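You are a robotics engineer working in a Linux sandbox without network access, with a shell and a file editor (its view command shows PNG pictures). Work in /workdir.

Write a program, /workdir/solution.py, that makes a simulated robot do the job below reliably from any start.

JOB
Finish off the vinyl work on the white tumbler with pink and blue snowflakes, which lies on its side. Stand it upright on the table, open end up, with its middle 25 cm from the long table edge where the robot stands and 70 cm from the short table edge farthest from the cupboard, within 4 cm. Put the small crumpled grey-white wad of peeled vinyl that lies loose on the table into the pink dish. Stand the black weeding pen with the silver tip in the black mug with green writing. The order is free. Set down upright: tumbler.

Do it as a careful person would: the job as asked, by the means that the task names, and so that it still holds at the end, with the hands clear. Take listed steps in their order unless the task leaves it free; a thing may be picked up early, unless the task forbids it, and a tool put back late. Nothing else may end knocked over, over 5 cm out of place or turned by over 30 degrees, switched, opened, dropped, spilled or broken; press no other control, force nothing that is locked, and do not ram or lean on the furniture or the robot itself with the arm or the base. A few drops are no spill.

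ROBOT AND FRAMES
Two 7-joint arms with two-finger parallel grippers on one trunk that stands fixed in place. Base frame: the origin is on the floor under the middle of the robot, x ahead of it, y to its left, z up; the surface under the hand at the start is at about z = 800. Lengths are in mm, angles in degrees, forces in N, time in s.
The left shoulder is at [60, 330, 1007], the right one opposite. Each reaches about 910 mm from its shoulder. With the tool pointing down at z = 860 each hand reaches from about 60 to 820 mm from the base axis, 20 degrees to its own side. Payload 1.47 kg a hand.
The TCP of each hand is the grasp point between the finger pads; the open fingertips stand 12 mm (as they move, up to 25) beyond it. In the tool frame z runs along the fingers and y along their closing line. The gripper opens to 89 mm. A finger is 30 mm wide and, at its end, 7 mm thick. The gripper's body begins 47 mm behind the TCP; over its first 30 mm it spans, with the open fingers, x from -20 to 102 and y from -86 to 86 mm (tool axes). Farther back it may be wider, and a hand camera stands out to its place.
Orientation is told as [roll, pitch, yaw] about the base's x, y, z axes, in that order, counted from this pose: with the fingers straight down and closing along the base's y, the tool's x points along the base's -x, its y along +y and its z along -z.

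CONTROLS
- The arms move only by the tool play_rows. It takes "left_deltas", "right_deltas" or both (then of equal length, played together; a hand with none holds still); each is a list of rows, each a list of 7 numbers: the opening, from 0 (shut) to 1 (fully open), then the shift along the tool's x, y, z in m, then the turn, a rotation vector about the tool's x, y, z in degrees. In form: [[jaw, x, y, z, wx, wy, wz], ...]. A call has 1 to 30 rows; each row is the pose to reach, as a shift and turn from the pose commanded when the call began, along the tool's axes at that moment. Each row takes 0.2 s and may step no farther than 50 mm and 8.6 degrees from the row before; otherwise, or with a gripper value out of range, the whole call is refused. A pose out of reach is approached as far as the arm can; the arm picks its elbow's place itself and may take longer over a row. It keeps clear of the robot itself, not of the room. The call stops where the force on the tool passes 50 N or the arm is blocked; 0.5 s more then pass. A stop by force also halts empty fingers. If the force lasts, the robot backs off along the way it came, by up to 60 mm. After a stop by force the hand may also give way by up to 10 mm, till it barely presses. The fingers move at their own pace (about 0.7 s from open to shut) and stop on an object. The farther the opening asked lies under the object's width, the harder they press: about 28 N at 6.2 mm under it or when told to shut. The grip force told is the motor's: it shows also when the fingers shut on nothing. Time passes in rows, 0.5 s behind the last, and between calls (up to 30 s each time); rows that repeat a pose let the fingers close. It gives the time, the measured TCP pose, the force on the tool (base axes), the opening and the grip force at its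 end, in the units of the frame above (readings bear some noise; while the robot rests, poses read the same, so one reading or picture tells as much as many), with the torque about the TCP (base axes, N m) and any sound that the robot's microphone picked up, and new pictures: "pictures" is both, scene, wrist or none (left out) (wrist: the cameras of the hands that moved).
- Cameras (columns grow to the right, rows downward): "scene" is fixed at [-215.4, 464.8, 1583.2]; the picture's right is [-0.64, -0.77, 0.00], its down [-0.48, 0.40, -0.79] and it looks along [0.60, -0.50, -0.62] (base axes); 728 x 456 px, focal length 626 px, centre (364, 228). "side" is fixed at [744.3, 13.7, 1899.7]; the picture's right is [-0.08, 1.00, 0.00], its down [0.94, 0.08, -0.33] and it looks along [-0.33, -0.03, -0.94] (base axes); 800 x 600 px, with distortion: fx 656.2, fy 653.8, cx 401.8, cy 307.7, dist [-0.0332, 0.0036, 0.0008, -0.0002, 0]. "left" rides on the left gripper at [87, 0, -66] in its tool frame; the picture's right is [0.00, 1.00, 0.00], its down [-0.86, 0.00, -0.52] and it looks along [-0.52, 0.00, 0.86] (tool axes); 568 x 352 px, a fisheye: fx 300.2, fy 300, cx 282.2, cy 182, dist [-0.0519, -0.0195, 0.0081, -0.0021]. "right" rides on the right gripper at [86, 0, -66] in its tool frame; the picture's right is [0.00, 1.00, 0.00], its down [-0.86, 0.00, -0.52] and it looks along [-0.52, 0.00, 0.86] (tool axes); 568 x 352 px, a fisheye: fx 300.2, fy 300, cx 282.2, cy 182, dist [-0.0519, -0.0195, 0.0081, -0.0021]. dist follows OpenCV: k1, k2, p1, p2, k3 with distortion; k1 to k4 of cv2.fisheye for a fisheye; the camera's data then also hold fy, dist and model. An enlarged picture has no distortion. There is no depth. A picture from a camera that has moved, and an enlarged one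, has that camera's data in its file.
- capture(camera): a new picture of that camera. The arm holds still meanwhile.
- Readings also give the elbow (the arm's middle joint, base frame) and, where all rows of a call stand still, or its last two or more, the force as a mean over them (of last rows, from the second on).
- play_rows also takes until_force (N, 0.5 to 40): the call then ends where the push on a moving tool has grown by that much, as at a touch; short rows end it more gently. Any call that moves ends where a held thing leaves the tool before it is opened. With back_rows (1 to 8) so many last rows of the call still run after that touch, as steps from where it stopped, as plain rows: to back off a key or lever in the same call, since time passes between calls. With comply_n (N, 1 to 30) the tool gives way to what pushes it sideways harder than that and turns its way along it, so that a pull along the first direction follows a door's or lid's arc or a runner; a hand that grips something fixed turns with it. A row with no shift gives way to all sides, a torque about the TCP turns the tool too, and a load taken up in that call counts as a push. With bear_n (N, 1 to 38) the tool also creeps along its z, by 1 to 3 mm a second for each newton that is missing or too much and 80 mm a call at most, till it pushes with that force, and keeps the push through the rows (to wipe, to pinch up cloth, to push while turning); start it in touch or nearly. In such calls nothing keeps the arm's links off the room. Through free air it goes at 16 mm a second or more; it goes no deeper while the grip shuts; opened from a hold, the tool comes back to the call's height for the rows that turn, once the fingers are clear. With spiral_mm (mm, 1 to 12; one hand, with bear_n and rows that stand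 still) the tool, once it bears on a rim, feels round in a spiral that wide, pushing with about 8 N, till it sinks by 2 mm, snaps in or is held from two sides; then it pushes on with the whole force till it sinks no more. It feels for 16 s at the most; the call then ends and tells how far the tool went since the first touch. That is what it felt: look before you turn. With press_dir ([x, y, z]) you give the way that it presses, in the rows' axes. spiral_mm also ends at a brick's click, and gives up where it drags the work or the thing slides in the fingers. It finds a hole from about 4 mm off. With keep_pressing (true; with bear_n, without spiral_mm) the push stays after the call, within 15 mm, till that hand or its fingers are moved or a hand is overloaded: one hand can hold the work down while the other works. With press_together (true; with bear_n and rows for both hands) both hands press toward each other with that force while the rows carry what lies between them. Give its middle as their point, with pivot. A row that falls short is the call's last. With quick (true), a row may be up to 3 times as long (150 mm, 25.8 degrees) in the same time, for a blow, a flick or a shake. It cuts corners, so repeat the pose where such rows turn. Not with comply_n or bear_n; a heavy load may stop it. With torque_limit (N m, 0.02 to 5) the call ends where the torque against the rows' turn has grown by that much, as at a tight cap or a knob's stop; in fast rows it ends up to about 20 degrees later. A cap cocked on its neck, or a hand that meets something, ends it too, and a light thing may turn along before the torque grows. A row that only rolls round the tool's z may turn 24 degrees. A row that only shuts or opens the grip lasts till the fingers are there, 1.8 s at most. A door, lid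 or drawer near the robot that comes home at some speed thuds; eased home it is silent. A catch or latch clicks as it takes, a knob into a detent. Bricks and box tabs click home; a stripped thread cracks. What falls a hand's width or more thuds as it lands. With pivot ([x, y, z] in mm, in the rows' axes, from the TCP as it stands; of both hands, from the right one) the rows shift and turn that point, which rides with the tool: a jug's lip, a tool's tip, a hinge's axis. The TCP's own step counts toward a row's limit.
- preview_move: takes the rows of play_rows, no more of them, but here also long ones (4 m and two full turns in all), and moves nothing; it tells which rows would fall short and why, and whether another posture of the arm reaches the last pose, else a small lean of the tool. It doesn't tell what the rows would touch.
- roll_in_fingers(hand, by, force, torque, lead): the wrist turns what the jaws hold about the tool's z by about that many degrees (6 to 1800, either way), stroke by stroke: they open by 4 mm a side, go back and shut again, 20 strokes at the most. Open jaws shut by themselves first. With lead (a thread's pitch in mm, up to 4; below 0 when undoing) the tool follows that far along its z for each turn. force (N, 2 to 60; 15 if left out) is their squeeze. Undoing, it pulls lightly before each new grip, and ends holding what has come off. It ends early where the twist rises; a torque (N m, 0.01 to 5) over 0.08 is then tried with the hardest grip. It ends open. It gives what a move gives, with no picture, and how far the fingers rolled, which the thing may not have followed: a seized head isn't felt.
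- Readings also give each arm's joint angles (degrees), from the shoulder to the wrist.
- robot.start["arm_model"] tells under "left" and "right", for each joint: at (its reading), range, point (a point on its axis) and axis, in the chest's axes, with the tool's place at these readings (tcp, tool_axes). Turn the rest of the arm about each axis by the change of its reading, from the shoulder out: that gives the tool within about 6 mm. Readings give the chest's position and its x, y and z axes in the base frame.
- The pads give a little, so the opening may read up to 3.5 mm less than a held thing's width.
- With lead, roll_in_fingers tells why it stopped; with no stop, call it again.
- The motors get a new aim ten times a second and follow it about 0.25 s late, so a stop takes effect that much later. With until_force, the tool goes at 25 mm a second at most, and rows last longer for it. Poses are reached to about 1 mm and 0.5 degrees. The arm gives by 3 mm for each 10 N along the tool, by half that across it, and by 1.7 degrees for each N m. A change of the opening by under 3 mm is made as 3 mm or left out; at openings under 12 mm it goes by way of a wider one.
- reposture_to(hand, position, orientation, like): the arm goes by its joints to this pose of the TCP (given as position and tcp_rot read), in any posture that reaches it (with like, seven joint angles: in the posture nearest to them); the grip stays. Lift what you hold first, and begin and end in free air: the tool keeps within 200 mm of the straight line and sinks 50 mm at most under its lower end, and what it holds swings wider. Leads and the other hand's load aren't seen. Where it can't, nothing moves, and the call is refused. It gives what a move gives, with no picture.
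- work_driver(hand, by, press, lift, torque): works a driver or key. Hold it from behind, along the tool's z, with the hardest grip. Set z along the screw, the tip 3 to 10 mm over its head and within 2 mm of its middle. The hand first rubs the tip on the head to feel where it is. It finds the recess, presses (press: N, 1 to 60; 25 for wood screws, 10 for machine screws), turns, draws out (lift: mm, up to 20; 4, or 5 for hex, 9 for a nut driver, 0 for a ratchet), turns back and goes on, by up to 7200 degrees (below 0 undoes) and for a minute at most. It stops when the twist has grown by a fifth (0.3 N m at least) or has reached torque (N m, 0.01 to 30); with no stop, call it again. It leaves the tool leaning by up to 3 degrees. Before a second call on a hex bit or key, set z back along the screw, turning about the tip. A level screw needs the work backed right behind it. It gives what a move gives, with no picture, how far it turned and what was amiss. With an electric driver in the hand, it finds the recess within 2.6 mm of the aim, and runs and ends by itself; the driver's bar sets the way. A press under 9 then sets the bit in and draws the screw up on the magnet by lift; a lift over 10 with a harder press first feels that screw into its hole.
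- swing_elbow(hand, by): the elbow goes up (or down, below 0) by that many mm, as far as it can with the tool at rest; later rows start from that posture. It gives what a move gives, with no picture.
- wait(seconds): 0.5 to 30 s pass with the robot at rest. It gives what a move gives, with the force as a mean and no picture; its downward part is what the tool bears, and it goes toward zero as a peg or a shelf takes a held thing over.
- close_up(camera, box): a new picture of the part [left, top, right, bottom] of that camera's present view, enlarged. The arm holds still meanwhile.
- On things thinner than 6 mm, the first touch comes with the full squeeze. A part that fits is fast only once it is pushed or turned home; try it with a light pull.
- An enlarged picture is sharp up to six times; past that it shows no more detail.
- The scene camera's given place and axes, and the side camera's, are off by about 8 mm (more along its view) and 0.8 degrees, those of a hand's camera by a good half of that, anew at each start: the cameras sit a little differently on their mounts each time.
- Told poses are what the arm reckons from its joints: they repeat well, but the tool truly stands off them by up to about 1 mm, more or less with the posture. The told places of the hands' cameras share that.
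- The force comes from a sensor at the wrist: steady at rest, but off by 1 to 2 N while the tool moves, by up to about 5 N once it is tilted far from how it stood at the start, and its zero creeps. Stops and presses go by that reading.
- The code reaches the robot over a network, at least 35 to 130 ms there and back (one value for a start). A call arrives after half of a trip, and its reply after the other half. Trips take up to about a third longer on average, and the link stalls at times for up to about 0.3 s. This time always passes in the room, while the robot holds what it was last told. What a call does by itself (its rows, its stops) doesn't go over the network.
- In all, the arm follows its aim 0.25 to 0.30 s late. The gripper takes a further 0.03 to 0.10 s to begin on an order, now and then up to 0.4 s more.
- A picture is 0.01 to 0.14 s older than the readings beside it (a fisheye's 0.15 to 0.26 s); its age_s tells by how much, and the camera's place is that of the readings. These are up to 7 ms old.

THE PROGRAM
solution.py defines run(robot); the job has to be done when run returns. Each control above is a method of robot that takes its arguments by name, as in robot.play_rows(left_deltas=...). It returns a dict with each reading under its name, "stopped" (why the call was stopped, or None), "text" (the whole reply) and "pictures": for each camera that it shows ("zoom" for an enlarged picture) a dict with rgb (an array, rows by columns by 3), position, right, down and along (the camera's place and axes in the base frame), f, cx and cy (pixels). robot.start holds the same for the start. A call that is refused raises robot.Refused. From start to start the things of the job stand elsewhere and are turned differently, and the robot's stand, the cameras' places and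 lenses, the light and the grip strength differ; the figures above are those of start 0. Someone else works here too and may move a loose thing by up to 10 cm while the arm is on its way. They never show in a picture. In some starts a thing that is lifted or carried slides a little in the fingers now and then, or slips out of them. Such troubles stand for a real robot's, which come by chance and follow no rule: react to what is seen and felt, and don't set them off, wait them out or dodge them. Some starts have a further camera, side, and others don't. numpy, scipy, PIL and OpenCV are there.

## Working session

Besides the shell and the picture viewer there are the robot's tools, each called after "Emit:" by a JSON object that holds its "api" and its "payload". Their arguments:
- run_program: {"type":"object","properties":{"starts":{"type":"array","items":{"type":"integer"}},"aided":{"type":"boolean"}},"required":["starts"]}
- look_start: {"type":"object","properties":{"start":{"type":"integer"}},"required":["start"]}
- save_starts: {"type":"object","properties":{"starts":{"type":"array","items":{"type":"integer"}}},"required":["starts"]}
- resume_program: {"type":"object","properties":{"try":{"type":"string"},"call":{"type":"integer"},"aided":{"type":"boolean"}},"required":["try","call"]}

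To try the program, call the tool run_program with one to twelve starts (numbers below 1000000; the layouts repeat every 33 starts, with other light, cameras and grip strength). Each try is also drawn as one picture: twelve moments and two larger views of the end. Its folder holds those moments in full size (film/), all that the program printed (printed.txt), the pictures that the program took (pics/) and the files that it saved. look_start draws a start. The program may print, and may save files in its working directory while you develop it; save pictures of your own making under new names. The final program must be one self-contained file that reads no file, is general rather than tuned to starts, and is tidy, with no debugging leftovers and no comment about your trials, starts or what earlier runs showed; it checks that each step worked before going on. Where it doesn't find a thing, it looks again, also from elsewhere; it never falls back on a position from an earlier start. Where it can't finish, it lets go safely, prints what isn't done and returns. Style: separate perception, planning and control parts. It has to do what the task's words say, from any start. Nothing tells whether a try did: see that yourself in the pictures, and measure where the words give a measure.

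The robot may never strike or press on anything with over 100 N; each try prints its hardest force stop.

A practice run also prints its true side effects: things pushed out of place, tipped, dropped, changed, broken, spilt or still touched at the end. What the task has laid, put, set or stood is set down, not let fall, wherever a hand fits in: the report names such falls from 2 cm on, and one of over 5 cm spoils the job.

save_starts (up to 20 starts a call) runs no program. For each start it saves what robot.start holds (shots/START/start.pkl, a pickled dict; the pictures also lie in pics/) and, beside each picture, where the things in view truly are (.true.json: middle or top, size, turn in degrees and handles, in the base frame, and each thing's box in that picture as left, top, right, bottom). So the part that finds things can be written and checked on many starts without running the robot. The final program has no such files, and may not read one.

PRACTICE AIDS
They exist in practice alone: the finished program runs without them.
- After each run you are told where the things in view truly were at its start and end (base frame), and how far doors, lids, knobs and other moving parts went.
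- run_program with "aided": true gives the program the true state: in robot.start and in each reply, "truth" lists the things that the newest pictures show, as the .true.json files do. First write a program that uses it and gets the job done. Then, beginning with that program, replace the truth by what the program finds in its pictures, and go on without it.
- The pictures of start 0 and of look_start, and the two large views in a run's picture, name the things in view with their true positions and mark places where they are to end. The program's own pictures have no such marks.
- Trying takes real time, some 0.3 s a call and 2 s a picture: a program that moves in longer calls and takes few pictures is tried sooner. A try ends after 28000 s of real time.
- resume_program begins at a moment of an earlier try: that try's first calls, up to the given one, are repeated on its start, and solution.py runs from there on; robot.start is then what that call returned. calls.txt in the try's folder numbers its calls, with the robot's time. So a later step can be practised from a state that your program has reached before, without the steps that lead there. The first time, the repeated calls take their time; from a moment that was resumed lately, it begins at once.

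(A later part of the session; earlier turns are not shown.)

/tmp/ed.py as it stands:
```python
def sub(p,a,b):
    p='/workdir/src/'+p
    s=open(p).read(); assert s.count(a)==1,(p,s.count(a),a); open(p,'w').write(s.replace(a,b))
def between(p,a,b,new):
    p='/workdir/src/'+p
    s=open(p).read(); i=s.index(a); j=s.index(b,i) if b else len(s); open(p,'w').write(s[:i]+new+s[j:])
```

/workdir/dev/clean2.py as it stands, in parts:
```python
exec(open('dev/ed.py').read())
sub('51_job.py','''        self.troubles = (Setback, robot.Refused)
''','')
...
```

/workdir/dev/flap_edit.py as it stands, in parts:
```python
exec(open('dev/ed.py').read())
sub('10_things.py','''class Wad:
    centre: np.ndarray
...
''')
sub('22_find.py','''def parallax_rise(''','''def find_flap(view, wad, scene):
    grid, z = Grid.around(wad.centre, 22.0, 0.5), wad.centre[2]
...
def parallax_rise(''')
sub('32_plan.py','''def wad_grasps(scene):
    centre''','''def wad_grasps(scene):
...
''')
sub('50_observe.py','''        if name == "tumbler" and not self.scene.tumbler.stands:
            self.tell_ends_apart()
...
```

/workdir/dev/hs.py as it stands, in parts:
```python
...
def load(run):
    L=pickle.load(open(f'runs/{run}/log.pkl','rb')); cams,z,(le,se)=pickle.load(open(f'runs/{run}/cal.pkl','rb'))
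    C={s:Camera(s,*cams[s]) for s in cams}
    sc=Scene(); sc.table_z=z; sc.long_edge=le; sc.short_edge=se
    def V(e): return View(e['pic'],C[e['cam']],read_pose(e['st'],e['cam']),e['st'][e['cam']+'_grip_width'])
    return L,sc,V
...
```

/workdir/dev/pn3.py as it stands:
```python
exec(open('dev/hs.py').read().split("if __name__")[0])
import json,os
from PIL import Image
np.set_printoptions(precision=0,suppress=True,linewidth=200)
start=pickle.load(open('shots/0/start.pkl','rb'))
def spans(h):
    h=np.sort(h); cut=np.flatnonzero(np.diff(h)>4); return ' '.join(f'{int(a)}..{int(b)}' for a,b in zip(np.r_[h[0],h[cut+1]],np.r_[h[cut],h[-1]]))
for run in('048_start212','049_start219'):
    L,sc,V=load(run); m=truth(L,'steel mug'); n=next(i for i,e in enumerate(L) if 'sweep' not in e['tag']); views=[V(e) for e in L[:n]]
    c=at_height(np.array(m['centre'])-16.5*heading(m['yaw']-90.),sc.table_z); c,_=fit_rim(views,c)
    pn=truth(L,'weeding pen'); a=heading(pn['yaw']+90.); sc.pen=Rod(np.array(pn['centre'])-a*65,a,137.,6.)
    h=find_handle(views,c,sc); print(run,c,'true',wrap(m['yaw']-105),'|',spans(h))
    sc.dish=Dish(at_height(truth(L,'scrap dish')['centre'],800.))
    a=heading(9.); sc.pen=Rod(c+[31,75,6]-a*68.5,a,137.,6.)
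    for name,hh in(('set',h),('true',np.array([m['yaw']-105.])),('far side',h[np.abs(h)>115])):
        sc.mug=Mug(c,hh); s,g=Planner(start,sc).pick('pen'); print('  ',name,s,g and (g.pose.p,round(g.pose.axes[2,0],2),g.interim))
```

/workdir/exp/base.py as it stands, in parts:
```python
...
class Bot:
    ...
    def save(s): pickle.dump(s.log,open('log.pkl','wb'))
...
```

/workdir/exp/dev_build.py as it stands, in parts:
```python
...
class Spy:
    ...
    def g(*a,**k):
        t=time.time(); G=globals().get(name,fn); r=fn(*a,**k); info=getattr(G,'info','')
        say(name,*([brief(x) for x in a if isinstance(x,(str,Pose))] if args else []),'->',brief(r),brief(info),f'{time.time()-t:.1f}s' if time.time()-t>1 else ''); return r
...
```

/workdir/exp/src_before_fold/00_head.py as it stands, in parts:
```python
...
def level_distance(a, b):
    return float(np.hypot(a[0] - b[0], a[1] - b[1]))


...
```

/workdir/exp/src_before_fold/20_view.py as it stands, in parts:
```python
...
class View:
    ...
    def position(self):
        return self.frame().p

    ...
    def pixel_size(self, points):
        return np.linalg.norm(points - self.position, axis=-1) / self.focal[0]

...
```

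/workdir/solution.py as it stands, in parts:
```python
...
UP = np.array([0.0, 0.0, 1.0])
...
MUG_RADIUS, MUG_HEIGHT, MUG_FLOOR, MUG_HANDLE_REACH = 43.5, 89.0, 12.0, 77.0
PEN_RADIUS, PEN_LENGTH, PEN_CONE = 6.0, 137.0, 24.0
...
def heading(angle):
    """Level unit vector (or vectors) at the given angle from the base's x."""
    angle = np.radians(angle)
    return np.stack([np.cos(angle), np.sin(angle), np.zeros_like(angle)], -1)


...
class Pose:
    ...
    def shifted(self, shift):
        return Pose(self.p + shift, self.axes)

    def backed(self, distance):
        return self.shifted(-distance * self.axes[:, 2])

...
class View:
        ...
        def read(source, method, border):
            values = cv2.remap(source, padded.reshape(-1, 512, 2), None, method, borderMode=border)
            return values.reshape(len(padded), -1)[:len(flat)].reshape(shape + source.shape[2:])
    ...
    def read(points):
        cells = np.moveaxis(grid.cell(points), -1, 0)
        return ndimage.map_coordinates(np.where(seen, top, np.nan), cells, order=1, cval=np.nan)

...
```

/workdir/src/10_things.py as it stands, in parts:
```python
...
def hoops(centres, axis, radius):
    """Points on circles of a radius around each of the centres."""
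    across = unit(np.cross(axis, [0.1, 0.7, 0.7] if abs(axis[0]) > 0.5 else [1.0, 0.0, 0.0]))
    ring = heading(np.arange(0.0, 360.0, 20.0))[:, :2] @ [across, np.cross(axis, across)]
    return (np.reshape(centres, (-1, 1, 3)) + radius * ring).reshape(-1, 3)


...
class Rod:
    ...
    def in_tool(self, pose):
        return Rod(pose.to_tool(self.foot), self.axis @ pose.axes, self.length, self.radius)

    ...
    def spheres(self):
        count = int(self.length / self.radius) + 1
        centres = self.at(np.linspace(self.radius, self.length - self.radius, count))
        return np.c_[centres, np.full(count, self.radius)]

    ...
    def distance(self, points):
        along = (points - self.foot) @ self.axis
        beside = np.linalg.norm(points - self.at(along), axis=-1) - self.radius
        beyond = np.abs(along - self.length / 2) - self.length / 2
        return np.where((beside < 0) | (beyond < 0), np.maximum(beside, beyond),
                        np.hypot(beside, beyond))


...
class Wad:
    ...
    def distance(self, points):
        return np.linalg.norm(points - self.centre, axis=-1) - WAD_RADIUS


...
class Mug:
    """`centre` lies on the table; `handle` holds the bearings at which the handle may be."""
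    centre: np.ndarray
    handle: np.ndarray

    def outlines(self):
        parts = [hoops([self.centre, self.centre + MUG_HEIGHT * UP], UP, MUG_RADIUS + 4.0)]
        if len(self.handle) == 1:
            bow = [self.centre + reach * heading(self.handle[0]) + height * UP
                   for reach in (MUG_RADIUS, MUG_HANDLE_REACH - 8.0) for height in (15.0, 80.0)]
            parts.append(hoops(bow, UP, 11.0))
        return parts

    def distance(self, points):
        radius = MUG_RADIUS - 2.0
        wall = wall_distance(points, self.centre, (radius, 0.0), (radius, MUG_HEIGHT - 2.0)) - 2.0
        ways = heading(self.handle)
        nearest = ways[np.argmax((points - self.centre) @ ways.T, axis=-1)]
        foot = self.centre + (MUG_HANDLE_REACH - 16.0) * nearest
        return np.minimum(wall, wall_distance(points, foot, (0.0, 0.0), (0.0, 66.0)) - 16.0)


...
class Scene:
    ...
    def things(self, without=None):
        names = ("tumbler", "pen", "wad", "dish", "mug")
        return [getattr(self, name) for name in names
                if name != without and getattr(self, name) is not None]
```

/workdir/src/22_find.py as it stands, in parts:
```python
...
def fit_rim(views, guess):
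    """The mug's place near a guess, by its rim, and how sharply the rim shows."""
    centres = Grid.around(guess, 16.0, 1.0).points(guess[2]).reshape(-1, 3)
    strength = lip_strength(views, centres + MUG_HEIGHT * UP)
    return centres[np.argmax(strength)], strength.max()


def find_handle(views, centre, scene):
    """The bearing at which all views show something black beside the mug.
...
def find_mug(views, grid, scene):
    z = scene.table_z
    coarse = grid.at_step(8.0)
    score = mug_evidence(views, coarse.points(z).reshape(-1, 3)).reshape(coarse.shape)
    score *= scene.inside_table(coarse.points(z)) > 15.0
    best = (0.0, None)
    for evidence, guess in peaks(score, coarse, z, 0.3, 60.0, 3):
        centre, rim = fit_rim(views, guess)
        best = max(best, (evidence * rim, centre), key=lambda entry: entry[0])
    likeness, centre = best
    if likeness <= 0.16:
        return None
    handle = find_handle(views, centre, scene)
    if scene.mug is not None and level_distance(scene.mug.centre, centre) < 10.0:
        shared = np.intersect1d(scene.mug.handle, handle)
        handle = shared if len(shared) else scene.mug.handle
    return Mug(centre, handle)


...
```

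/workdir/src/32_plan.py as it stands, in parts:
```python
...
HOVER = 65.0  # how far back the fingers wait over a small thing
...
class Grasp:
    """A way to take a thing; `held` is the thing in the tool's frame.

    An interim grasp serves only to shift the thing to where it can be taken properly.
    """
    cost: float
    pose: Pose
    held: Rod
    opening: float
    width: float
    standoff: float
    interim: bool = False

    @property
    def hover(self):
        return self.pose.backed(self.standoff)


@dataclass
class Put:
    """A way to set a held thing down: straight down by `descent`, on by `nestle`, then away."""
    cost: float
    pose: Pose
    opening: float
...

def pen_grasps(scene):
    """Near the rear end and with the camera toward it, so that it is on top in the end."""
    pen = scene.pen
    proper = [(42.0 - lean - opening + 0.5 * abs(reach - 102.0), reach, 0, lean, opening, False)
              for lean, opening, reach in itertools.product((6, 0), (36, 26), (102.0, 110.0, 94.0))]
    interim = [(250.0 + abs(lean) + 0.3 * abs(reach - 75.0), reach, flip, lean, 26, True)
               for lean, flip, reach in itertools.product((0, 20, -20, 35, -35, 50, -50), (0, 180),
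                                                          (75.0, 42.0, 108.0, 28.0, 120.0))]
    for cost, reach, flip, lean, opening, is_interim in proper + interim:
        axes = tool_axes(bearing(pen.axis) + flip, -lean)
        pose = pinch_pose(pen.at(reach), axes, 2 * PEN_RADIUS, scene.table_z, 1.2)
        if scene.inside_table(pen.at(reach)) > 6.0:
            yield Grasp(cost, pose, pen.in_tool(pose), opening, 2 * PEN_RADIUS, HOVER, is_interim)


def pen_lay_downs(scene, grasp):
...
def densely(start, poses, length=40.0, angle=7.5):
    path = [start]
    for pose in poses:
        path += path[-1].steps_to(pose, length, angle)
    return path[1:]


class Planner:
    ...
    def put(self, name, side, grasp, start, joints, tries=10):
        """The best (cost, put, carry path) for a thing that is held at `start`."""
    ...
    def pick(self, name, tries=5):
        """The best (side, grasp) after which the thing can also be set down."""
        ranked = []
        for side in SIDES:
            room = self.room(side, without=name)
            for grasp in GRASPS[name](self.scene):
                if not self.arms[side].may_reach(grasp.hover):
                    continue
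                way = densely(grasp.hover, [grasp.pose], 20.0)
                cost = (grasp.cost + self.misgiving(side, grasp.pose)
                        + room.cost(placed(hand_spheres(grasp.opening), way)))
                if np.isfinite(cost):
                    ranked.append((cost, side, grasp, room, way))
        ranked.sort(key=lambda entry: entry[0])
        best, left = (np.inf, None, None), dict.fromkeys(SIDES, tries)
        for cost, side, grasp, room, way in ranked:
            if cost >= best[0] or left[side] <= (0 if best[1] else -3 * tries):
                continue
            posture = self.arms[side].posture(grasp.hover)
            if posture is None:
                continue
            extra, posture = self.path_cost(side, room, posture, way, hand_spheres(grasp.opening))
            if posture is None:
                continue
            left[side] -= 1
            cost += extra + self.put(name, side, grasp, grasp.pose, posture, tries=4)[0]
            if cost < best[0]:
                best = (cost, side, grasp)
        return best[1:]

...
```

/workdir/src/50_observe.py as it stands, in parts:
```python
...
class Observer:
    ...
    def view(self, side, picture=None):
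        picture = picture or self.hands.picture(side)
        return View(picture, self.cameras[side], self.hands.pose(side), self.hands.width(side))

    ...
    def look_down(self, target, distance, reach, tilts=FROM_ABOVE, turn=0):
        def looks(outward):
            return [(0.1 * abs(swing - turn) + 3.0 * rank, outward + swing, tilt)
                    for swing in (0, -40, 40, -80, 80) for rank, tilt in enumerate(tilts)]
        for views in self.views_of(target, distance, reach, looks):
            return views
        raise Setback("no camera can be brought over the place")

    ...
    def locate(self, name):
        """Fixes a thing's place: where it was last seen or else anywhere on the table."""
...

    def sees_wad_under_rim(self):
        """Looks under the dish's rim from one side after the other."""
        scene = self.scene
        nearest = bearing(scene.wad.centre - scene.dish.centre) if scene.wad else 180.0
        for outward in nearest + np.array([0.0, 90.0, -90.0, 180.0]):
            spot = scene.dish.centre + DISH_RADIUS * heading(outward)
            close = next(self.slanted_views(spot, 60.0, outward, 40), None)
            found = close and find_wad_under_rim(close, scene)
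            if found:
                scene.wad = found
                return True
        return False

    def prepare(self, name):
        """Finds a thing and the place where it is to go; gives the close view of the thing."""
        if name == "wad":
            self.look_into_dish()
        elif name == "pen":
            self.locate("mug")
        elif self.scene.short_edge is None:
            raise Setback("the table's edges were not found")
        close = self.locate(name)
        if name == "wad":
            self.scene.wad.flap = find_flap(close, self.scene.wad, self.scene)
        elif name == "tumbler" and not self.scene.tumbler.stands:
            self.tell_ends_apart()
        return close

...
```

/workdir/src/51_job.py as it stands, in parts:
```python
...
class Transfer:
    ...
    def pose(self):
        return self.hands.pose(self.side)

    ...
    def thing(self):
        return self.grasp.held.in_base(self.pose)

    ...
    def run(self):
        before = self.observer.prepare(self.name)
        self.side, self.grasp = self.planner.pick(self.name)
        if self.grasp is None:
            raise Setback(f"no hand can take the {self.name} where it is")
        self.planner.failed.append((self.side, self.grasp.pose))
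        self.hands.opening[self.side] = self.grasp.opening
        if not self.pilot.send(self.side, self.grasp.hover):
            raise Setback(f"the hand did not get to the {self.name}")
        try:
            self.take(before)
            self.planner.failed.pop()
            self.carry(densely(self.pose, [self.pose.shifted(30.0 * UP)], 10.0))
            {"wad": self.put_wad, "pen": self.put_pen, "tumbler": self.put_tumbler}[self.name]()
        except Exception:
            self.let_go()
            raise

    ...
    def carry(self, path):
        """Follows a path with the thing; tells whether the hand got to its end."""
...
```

```bash
cd /workdir; python3 - <<'E'
exec(open('dev/ed.py').read())
# perception: narrowing
sub('10_things.py','''    handle: np.ndarray

    def outlines(self):
        parts = [hoops([self.centre, self.centre + MUG_HEIGHT''','''    handle: np.ndarray

    def narrowed(self, bearings):
        """The handle's bearings that another look bears out; all, where it bears out none."""
        shared = np.intersect1d(self.handle, bearings)
        return shared if len(shared) else self.handle

    def outlines(self):
        parts = [hoops([self.centre, self.centre + MUG_HEIGHT''')
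sub('22_find.py','''        shared = np.intersect1d(scene.mug.handle, handle)
        handle = shared if len(shared) else scene.mug.handle
''','''        handle = scene.mug.narrowed(handle)
''')
sub('50_observe.py','''    def sees_wad_under_rim(self):''','''    def look_round_mug(self):
        """Fixes the mug's place; where its handle was not seen, looks from above where it isn't."""
        self.locate("mug")
        mug = self.scene.mug
        if len(mug.handle) > 1:
            _, top = self.look_down(mug.centre + MUG_HEIGHT * UP, 270.0, 90.0)
            centre, _ = fit_rim([top], mug.centre)
            mug.handle = mug.narrowed(find_handle([top], centre, self.scene))

    def sees_wad_under_rim(self):''')
sub('50_observe.py','''        elif name == "pen":
            self.locate("mug")
''','''        elif name == "pen":
            self.look_round_mug()
''')
# planning: way out
sub('32_plan.py','''    An interim grasp serves only to shift the thing to where it can be taken properly.
    """''','''    An interim grasp serves only to shift the thing to where it can be taken properly.
    `way_out` is a level shift that comes before the lift.
    """''')
sub('32_plan.py','''    interim: bool = False

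    @property
    def hover(self):
        return self.pose.backed(self.standoff)
''','''    interim: bool = False
    way_out: np.ndarray = field(default_factory=lambda: np.zeros(3))

    @property
    def hover(self):
        return self.pose.backed(self.standoff)

    def lift(self, pose):
        """The dense path that takes the gripped thing off the table."""
        out = [pose.shifted(self.way_out + 4.0 * UP)] if self.way_out.any() else []
        return densely(pose, out + [pose.shifted(self.way_out + 30.0 * UP)], 10.0)
''')
sub('32_plan.py','''def pen_grasps(scene):
    """Near the rear end and with the camera toward it, so that it is on top in the end."""
    pen = scene.pen
''','''def pen_way_out(scene):
    """The level shift that takes the lying pen clear of what stands close by or over it."""
    column = scene.pen.spheres()[:, None, :3] + np.outer(np.arange(0.0, 100.0, 10.0), UP)

    def crowding(shift):
        gaps = [thing.distance(column + shift).min() for thing in scene.things(without="pen")]
        return max(0.0, PEN_RADIUS + 15.0 - min(gaps)) + 0.1 * np.linalg.norm(shift)
    return min((r * heading(a) for r in (0.0, 20.0, 40.0) for a in range(0, 360, 30)), key=crowding)


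def pen_grasps(scene):
    """Near the rear end and with the camera toward it, so that it is on top in the end."""
    pen, way_out = scene.pen, pen_way_out(scene)
''')
sub('32_plan.py','''            yield Grasp(cost, pose, pen.in_tool(pose), opening, 2 * PEN_RADIUS, HOVER, is_interim)
''','''            yield Grasp(cost, pose, pen.in_tool(pose), opening, 2 * PEN_RADIUS, HOVER,
                        is_interim, way_out)
''')
sub('32_plan.py','''                way = densely(grasp.hover, [grasp.pose], 20.0)
                cost = (grasp.cost''','''                way = densely(grasp.hover, [grasp.pose], 20.0) + grasp.lift(grasp.pose)
                cost = (grasp.cost''')
sub('32_plan.py','self.put(name, side, grasp, grasp.pose, posture, tries=4)[0]','self.put(name, side, grasp, way[-1], posture, tries=4)[0]')
sub('51_job.py','self.carry(densely(self.pose, [self.pose.shifted(30.0 * UP)], 10.0))','self.carry(self.grasp.lift(self.pose))')
E
python3 dev/build.py; python3 dev/lint.py; cp final_v4.py solution.py
python3 - <<'E'
s=open('/workdir/dev/pn3.py').read()
s=s.replace("    sc.dish=","    top=[V(e) for e in L if 'check/pen' in e['tag'] and 'zoom' not in e['tag']][-1]; h2=Mug(c,h).narrowed(find_handle([top],fit_rim([top],c)[0],sc)); print('  after top',spans(h2))\n    sc.dish=",1)
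s=s.replace("(('set',h),","(('set',h),('top',h2),").replace("g.interim))","g.interim,g.way_out))")
open('/workdir/dev/pn3.py','w').write(s)
E
python3 dev/pn3.py
```

```text
attrs never read set()
long [] trailing [] blank3 0
048_start212 [ 248. -191.  800.] true -161.0 | -180..-108 12..44 100..176
  after top -180..-108 12..44 124..176
   set right (array([ 319., -109.,  828.]), np.float64(-0.1), False, array([20., 35.,  0.]))
   top right (array([ 319., -109.,  828.]), np.float64(-0.1), False, array([35., 20.,  0.]))
   true right (array([ 319., -109.,  828.]), np.float64(-0.1), False, array([0., 0., 0.]))
   far side right (array([ 319., -109.,  828.]), np.float64(-0.1), False, array([40.,  0.,  0.]))
049_start219 [ 228. -179.  802.] true -123.0 | -180..-92 32..44 84..176
  after top -180..-92 32..44 84..92 104..176
   set right (array([300., -98., 830.]), np.float64(-0.1), False, array([20., 35.,  0.]))
   top right (array([300., -98., 830.]), np.float64(-0.1), False, array([20., 35.,  0.]))
   true right (array([300., -98., 830.]), np.float64(-0.1), False, array([0., 0., 0.]))
   far side right (array([300., -98., 830.]), np.float64(-0.1), False, array([40.,  0.,  0.]))
```

```bash
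cd /workdir; cat > dev/pn4.py <<'E'
exec(open('dev/hs.py').read().split("if __name__")[0])
from PIL import Image
np.set_printoptions(precision=2,suppress=True,linewidth=200)
W=Image.new('RGB',(1136,352))
for i,(run,c) in enumerate((('048_start212',[248,-191,800.]),('049_start219',[228,-179,802.]))):
    L,sc,V=load(run); e=[e for e in L if 'check/pen' in e['tag'] and 'zoom' not in e['tag']][-1]; v=V(e); c=np.array(c)
    print(run,v.position,level_distance(v.position,c)/(v.position[2]-800),v.pixel_size(c)); W.paste(Image.fromarray(e['pic']['rgb']),(568*i,0))
    h=find_handle([v],fit_rim([v],c)[0],sc); print(h)
W.save('dev/a.png')
E
python3 dev/pn4.py
```

```text
048_start212 [ 303.65 -149.69 1145.25] 0.20075902551758895 1.1730243720500348
[-180. -176. -172. -168. -164. -160. -156. -152. -148. -144. -140. -136. -132. -128. -124. -120. -116. -112. -108. -104. -100.  -96.  -92.  -16.  -12.   -8.   -4.    0.    4.    8.   12.   16.   20.
   24.   28.   32.   36.   40.   44.   48.   52.   56.   60.   64.   68.   72.   76.   80.   84.   88.  124.  128.  132.  136.  140.  144.  148.  152.  156.  160.  164.  168.  172.  176.]
049_start219 [ 332.92  -89.89 1127.82] 0.41991027358033217 1.1782221859417794
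[-180. -176. -172. -168. -164. -160. -156. -152. -148. -144. -140. -136. -132. -128. -124. -120. -116. -112. -108. -104. -100.  -96.  -92.  -88.  -84.   -8.   -4.    0.    4.    8.   12.   16.   20.
   24.   28.   32.   36.   40.   44.   48.   52.   56.   60.   64.   68.   72.   76.   80.   84.   88.   92.  104.  108.  112.  116.  120.  124.  128.  132.  136.  140.  144.  148.  152.  156.  160.
  164.  168.  172.  176.]
```

View /workdir/dev/a.png

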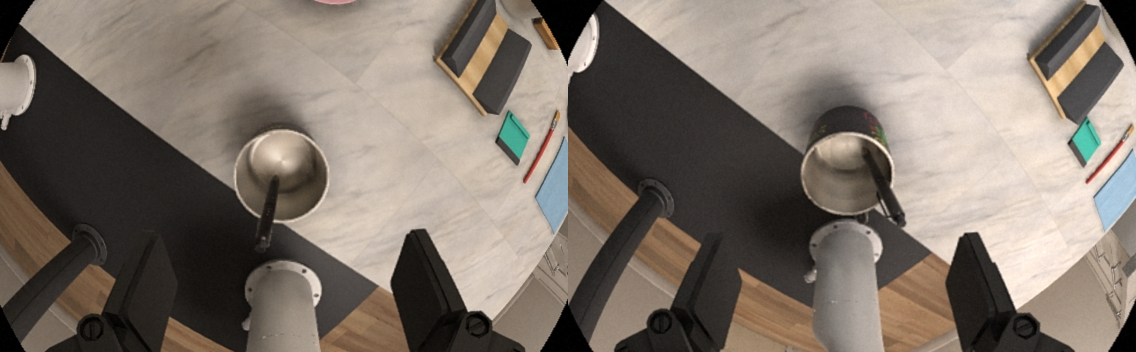

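```bash
cd /workdir; python3 - <<'E'
exec(open('dev/ed.py').read())
between('22_find.py','''        seen &= ((np.abs(np.cross(toward''','''    score = ndimage.gaussian_filter1d(total''','''        beside = (np.abs(np.cross(toward, heading(angles))[:, 2]) > 0.75) | (slant < 0.2)
        size = max(float(view.pixel_size(centre)), 0.7)
        total += (values * seen).sum(axis=1) * beside / size ** 2
        count += seen.sum(axis=1) * beside / size ** 2
        unhidden = beside | (heading(angles) @ toward > 0.0)
        light = unhidden & ((seen & (values < 0.1)).sum(axis=1) >= 4)
        clear |= ndimage.minimum_filter1d(light, 3, mode="wrap") & (size < 2.0)
''')
E
python3 dev/pn3.py | grep -E "start|after"; python3 dev/hs2.py | awk '{print $2"/m"$6,$7,$8}' | paste - - - - - 
```

```text
048_start212 [ 248. -191.  800.] true -161.0 | -180..-108 100..176
  after top -180..-108 124..176
049_start219 [ 228. -179.  802.] true -123.0 | -180..-92 84..176
  after top -180..-92 104..176
0/m12 0>0 	2/m10 x65/2>2 	0/m12 0>0 	0/m12 x45/0>0 	0/m12 0>0 0>0
1/m13 x45/1>1 x44/1>1	-1/m15 x63/1>-1 	-2/m14 x40/2>-2 	2/m10 x63/2>2 x58/2>2	0/m12 0>0 
0/m12 0>0 	-1/m11 x59/1>-1 -1>-1	2/m14 6>2 	0/m16 0>0 	1/m17 1>1 
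-1/m25 x54/1>-1 	1/m13 x44/1>1 	-1/m11 x40/1>-1 	-2/m10 -2>-2 -2>-2	0/m16 0>0 
x39/1/m57 x60/1>x37/1 x60/1>x37/1	2/m10 -2>2 	-3/m13 x40/1>-3 	-1/m9 x53/1>-1 	-1/m25 x54/1>-1 x56/1>-1
-1/m25 x55/1>-1 x54/1>-1	x47/1/m35 x64/1>x47/1 	1/m11 1>1 	-3/m17 -3>-3 	-1/m11 x40/1>-1 3>-1
-2/m14 -2>-2 	-3/m17 -3>-3 	-1/m17 x47/1>-1 	-3/m9 x42/1>-3 	1/m13 1>1 
0/m12 0>0 	0/m12 x59/0>0 x59/0>0	0/m12 x60/0>0 x60/0>0	-2/m14 6>-2 x40/2>-2	1/m43 5>1 1>1
0/m16 0>0 0>0	1/m11 -3>1 1>1	2/m14 6>2 6>2	1/m17 1>1 5>1	-2/m14 -2>-2 -2>-2
```

```bash
cd /workdir; ls; ls src dev exp; wc -l src/*.py solution.py; diff <(cat solution.py) final_v4.py && echo same
```

```text
dev
exp
final_v1.py
final_v2.py
final_v3.py
final_v4.py
lib_dev.py
pics
runs
shots
solution.py
src
start0
trace.txt
dev:
a.png
b.png
build.py
cf.py
clean1.py
clean2.py
closes.py
d.py
ed.py
flap.py
flap_edit.py
fw.py
g.py
h.py
hs.pkl
hs.py
hs2.py
hs3.py
k.py
lay.pkl
lay.py
lint.py
lt.py
m_left_0.png
m_scene_0.png
m_scene_12.png
m_side_0.png
mc.py
nc.py
o.py
over.py
p.py
pm.py
pmc.py
pn.py
pn2.py
pn3.py
pn4.py
pp.py
ps.py
show.py
slideset.pkl
slideset.py
slidetest.py
slips.py
slips.sh
sub.py
sum.py
t.sh
unw.py
ur.py
ur2.py
v.py
wadset.pkl
wadset.py
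wadstat.py
wf.py
wf2.py
wf3.py
wf4.py
x1.py
x2.py

exp:
aided_job.py
aj.py
base.py
dev_build.py
e1.py
e2.py
e3.py
e4.py
e5.py
foot_head.py
interim.py
penonly.py
rel.py
rim.py
slide2.py
slide3.py
spy.py
src_before_fold
src_before_nudge
src_before_sight
src_dev
wadtest.py

src:
00_head.py
10_things.py
20_view.py
21_table.py
22_find.py
23_rods.py
24_clutter.py
25_checks.py
30_arm.py
31_room.py
32_plan.py
40_control.py
50_observe.py
51_job.py
   140 src/00_head.py
   190 src/10_things.py
   200 src/20_view.py
   121 src/21_table.py
   247 src/22_find.py
   182 src/23_rods.py
    63 src/24_clutter.py
   153 src/25_checks.py
    90 src/30_arm.py
    61 src/31_room.py
   423 src/32_plan.py
   155 src/40_control.py
   283 src/50_observe.py
   313 src/51_job.py
  2599 solution.py
  5220 total
same
```

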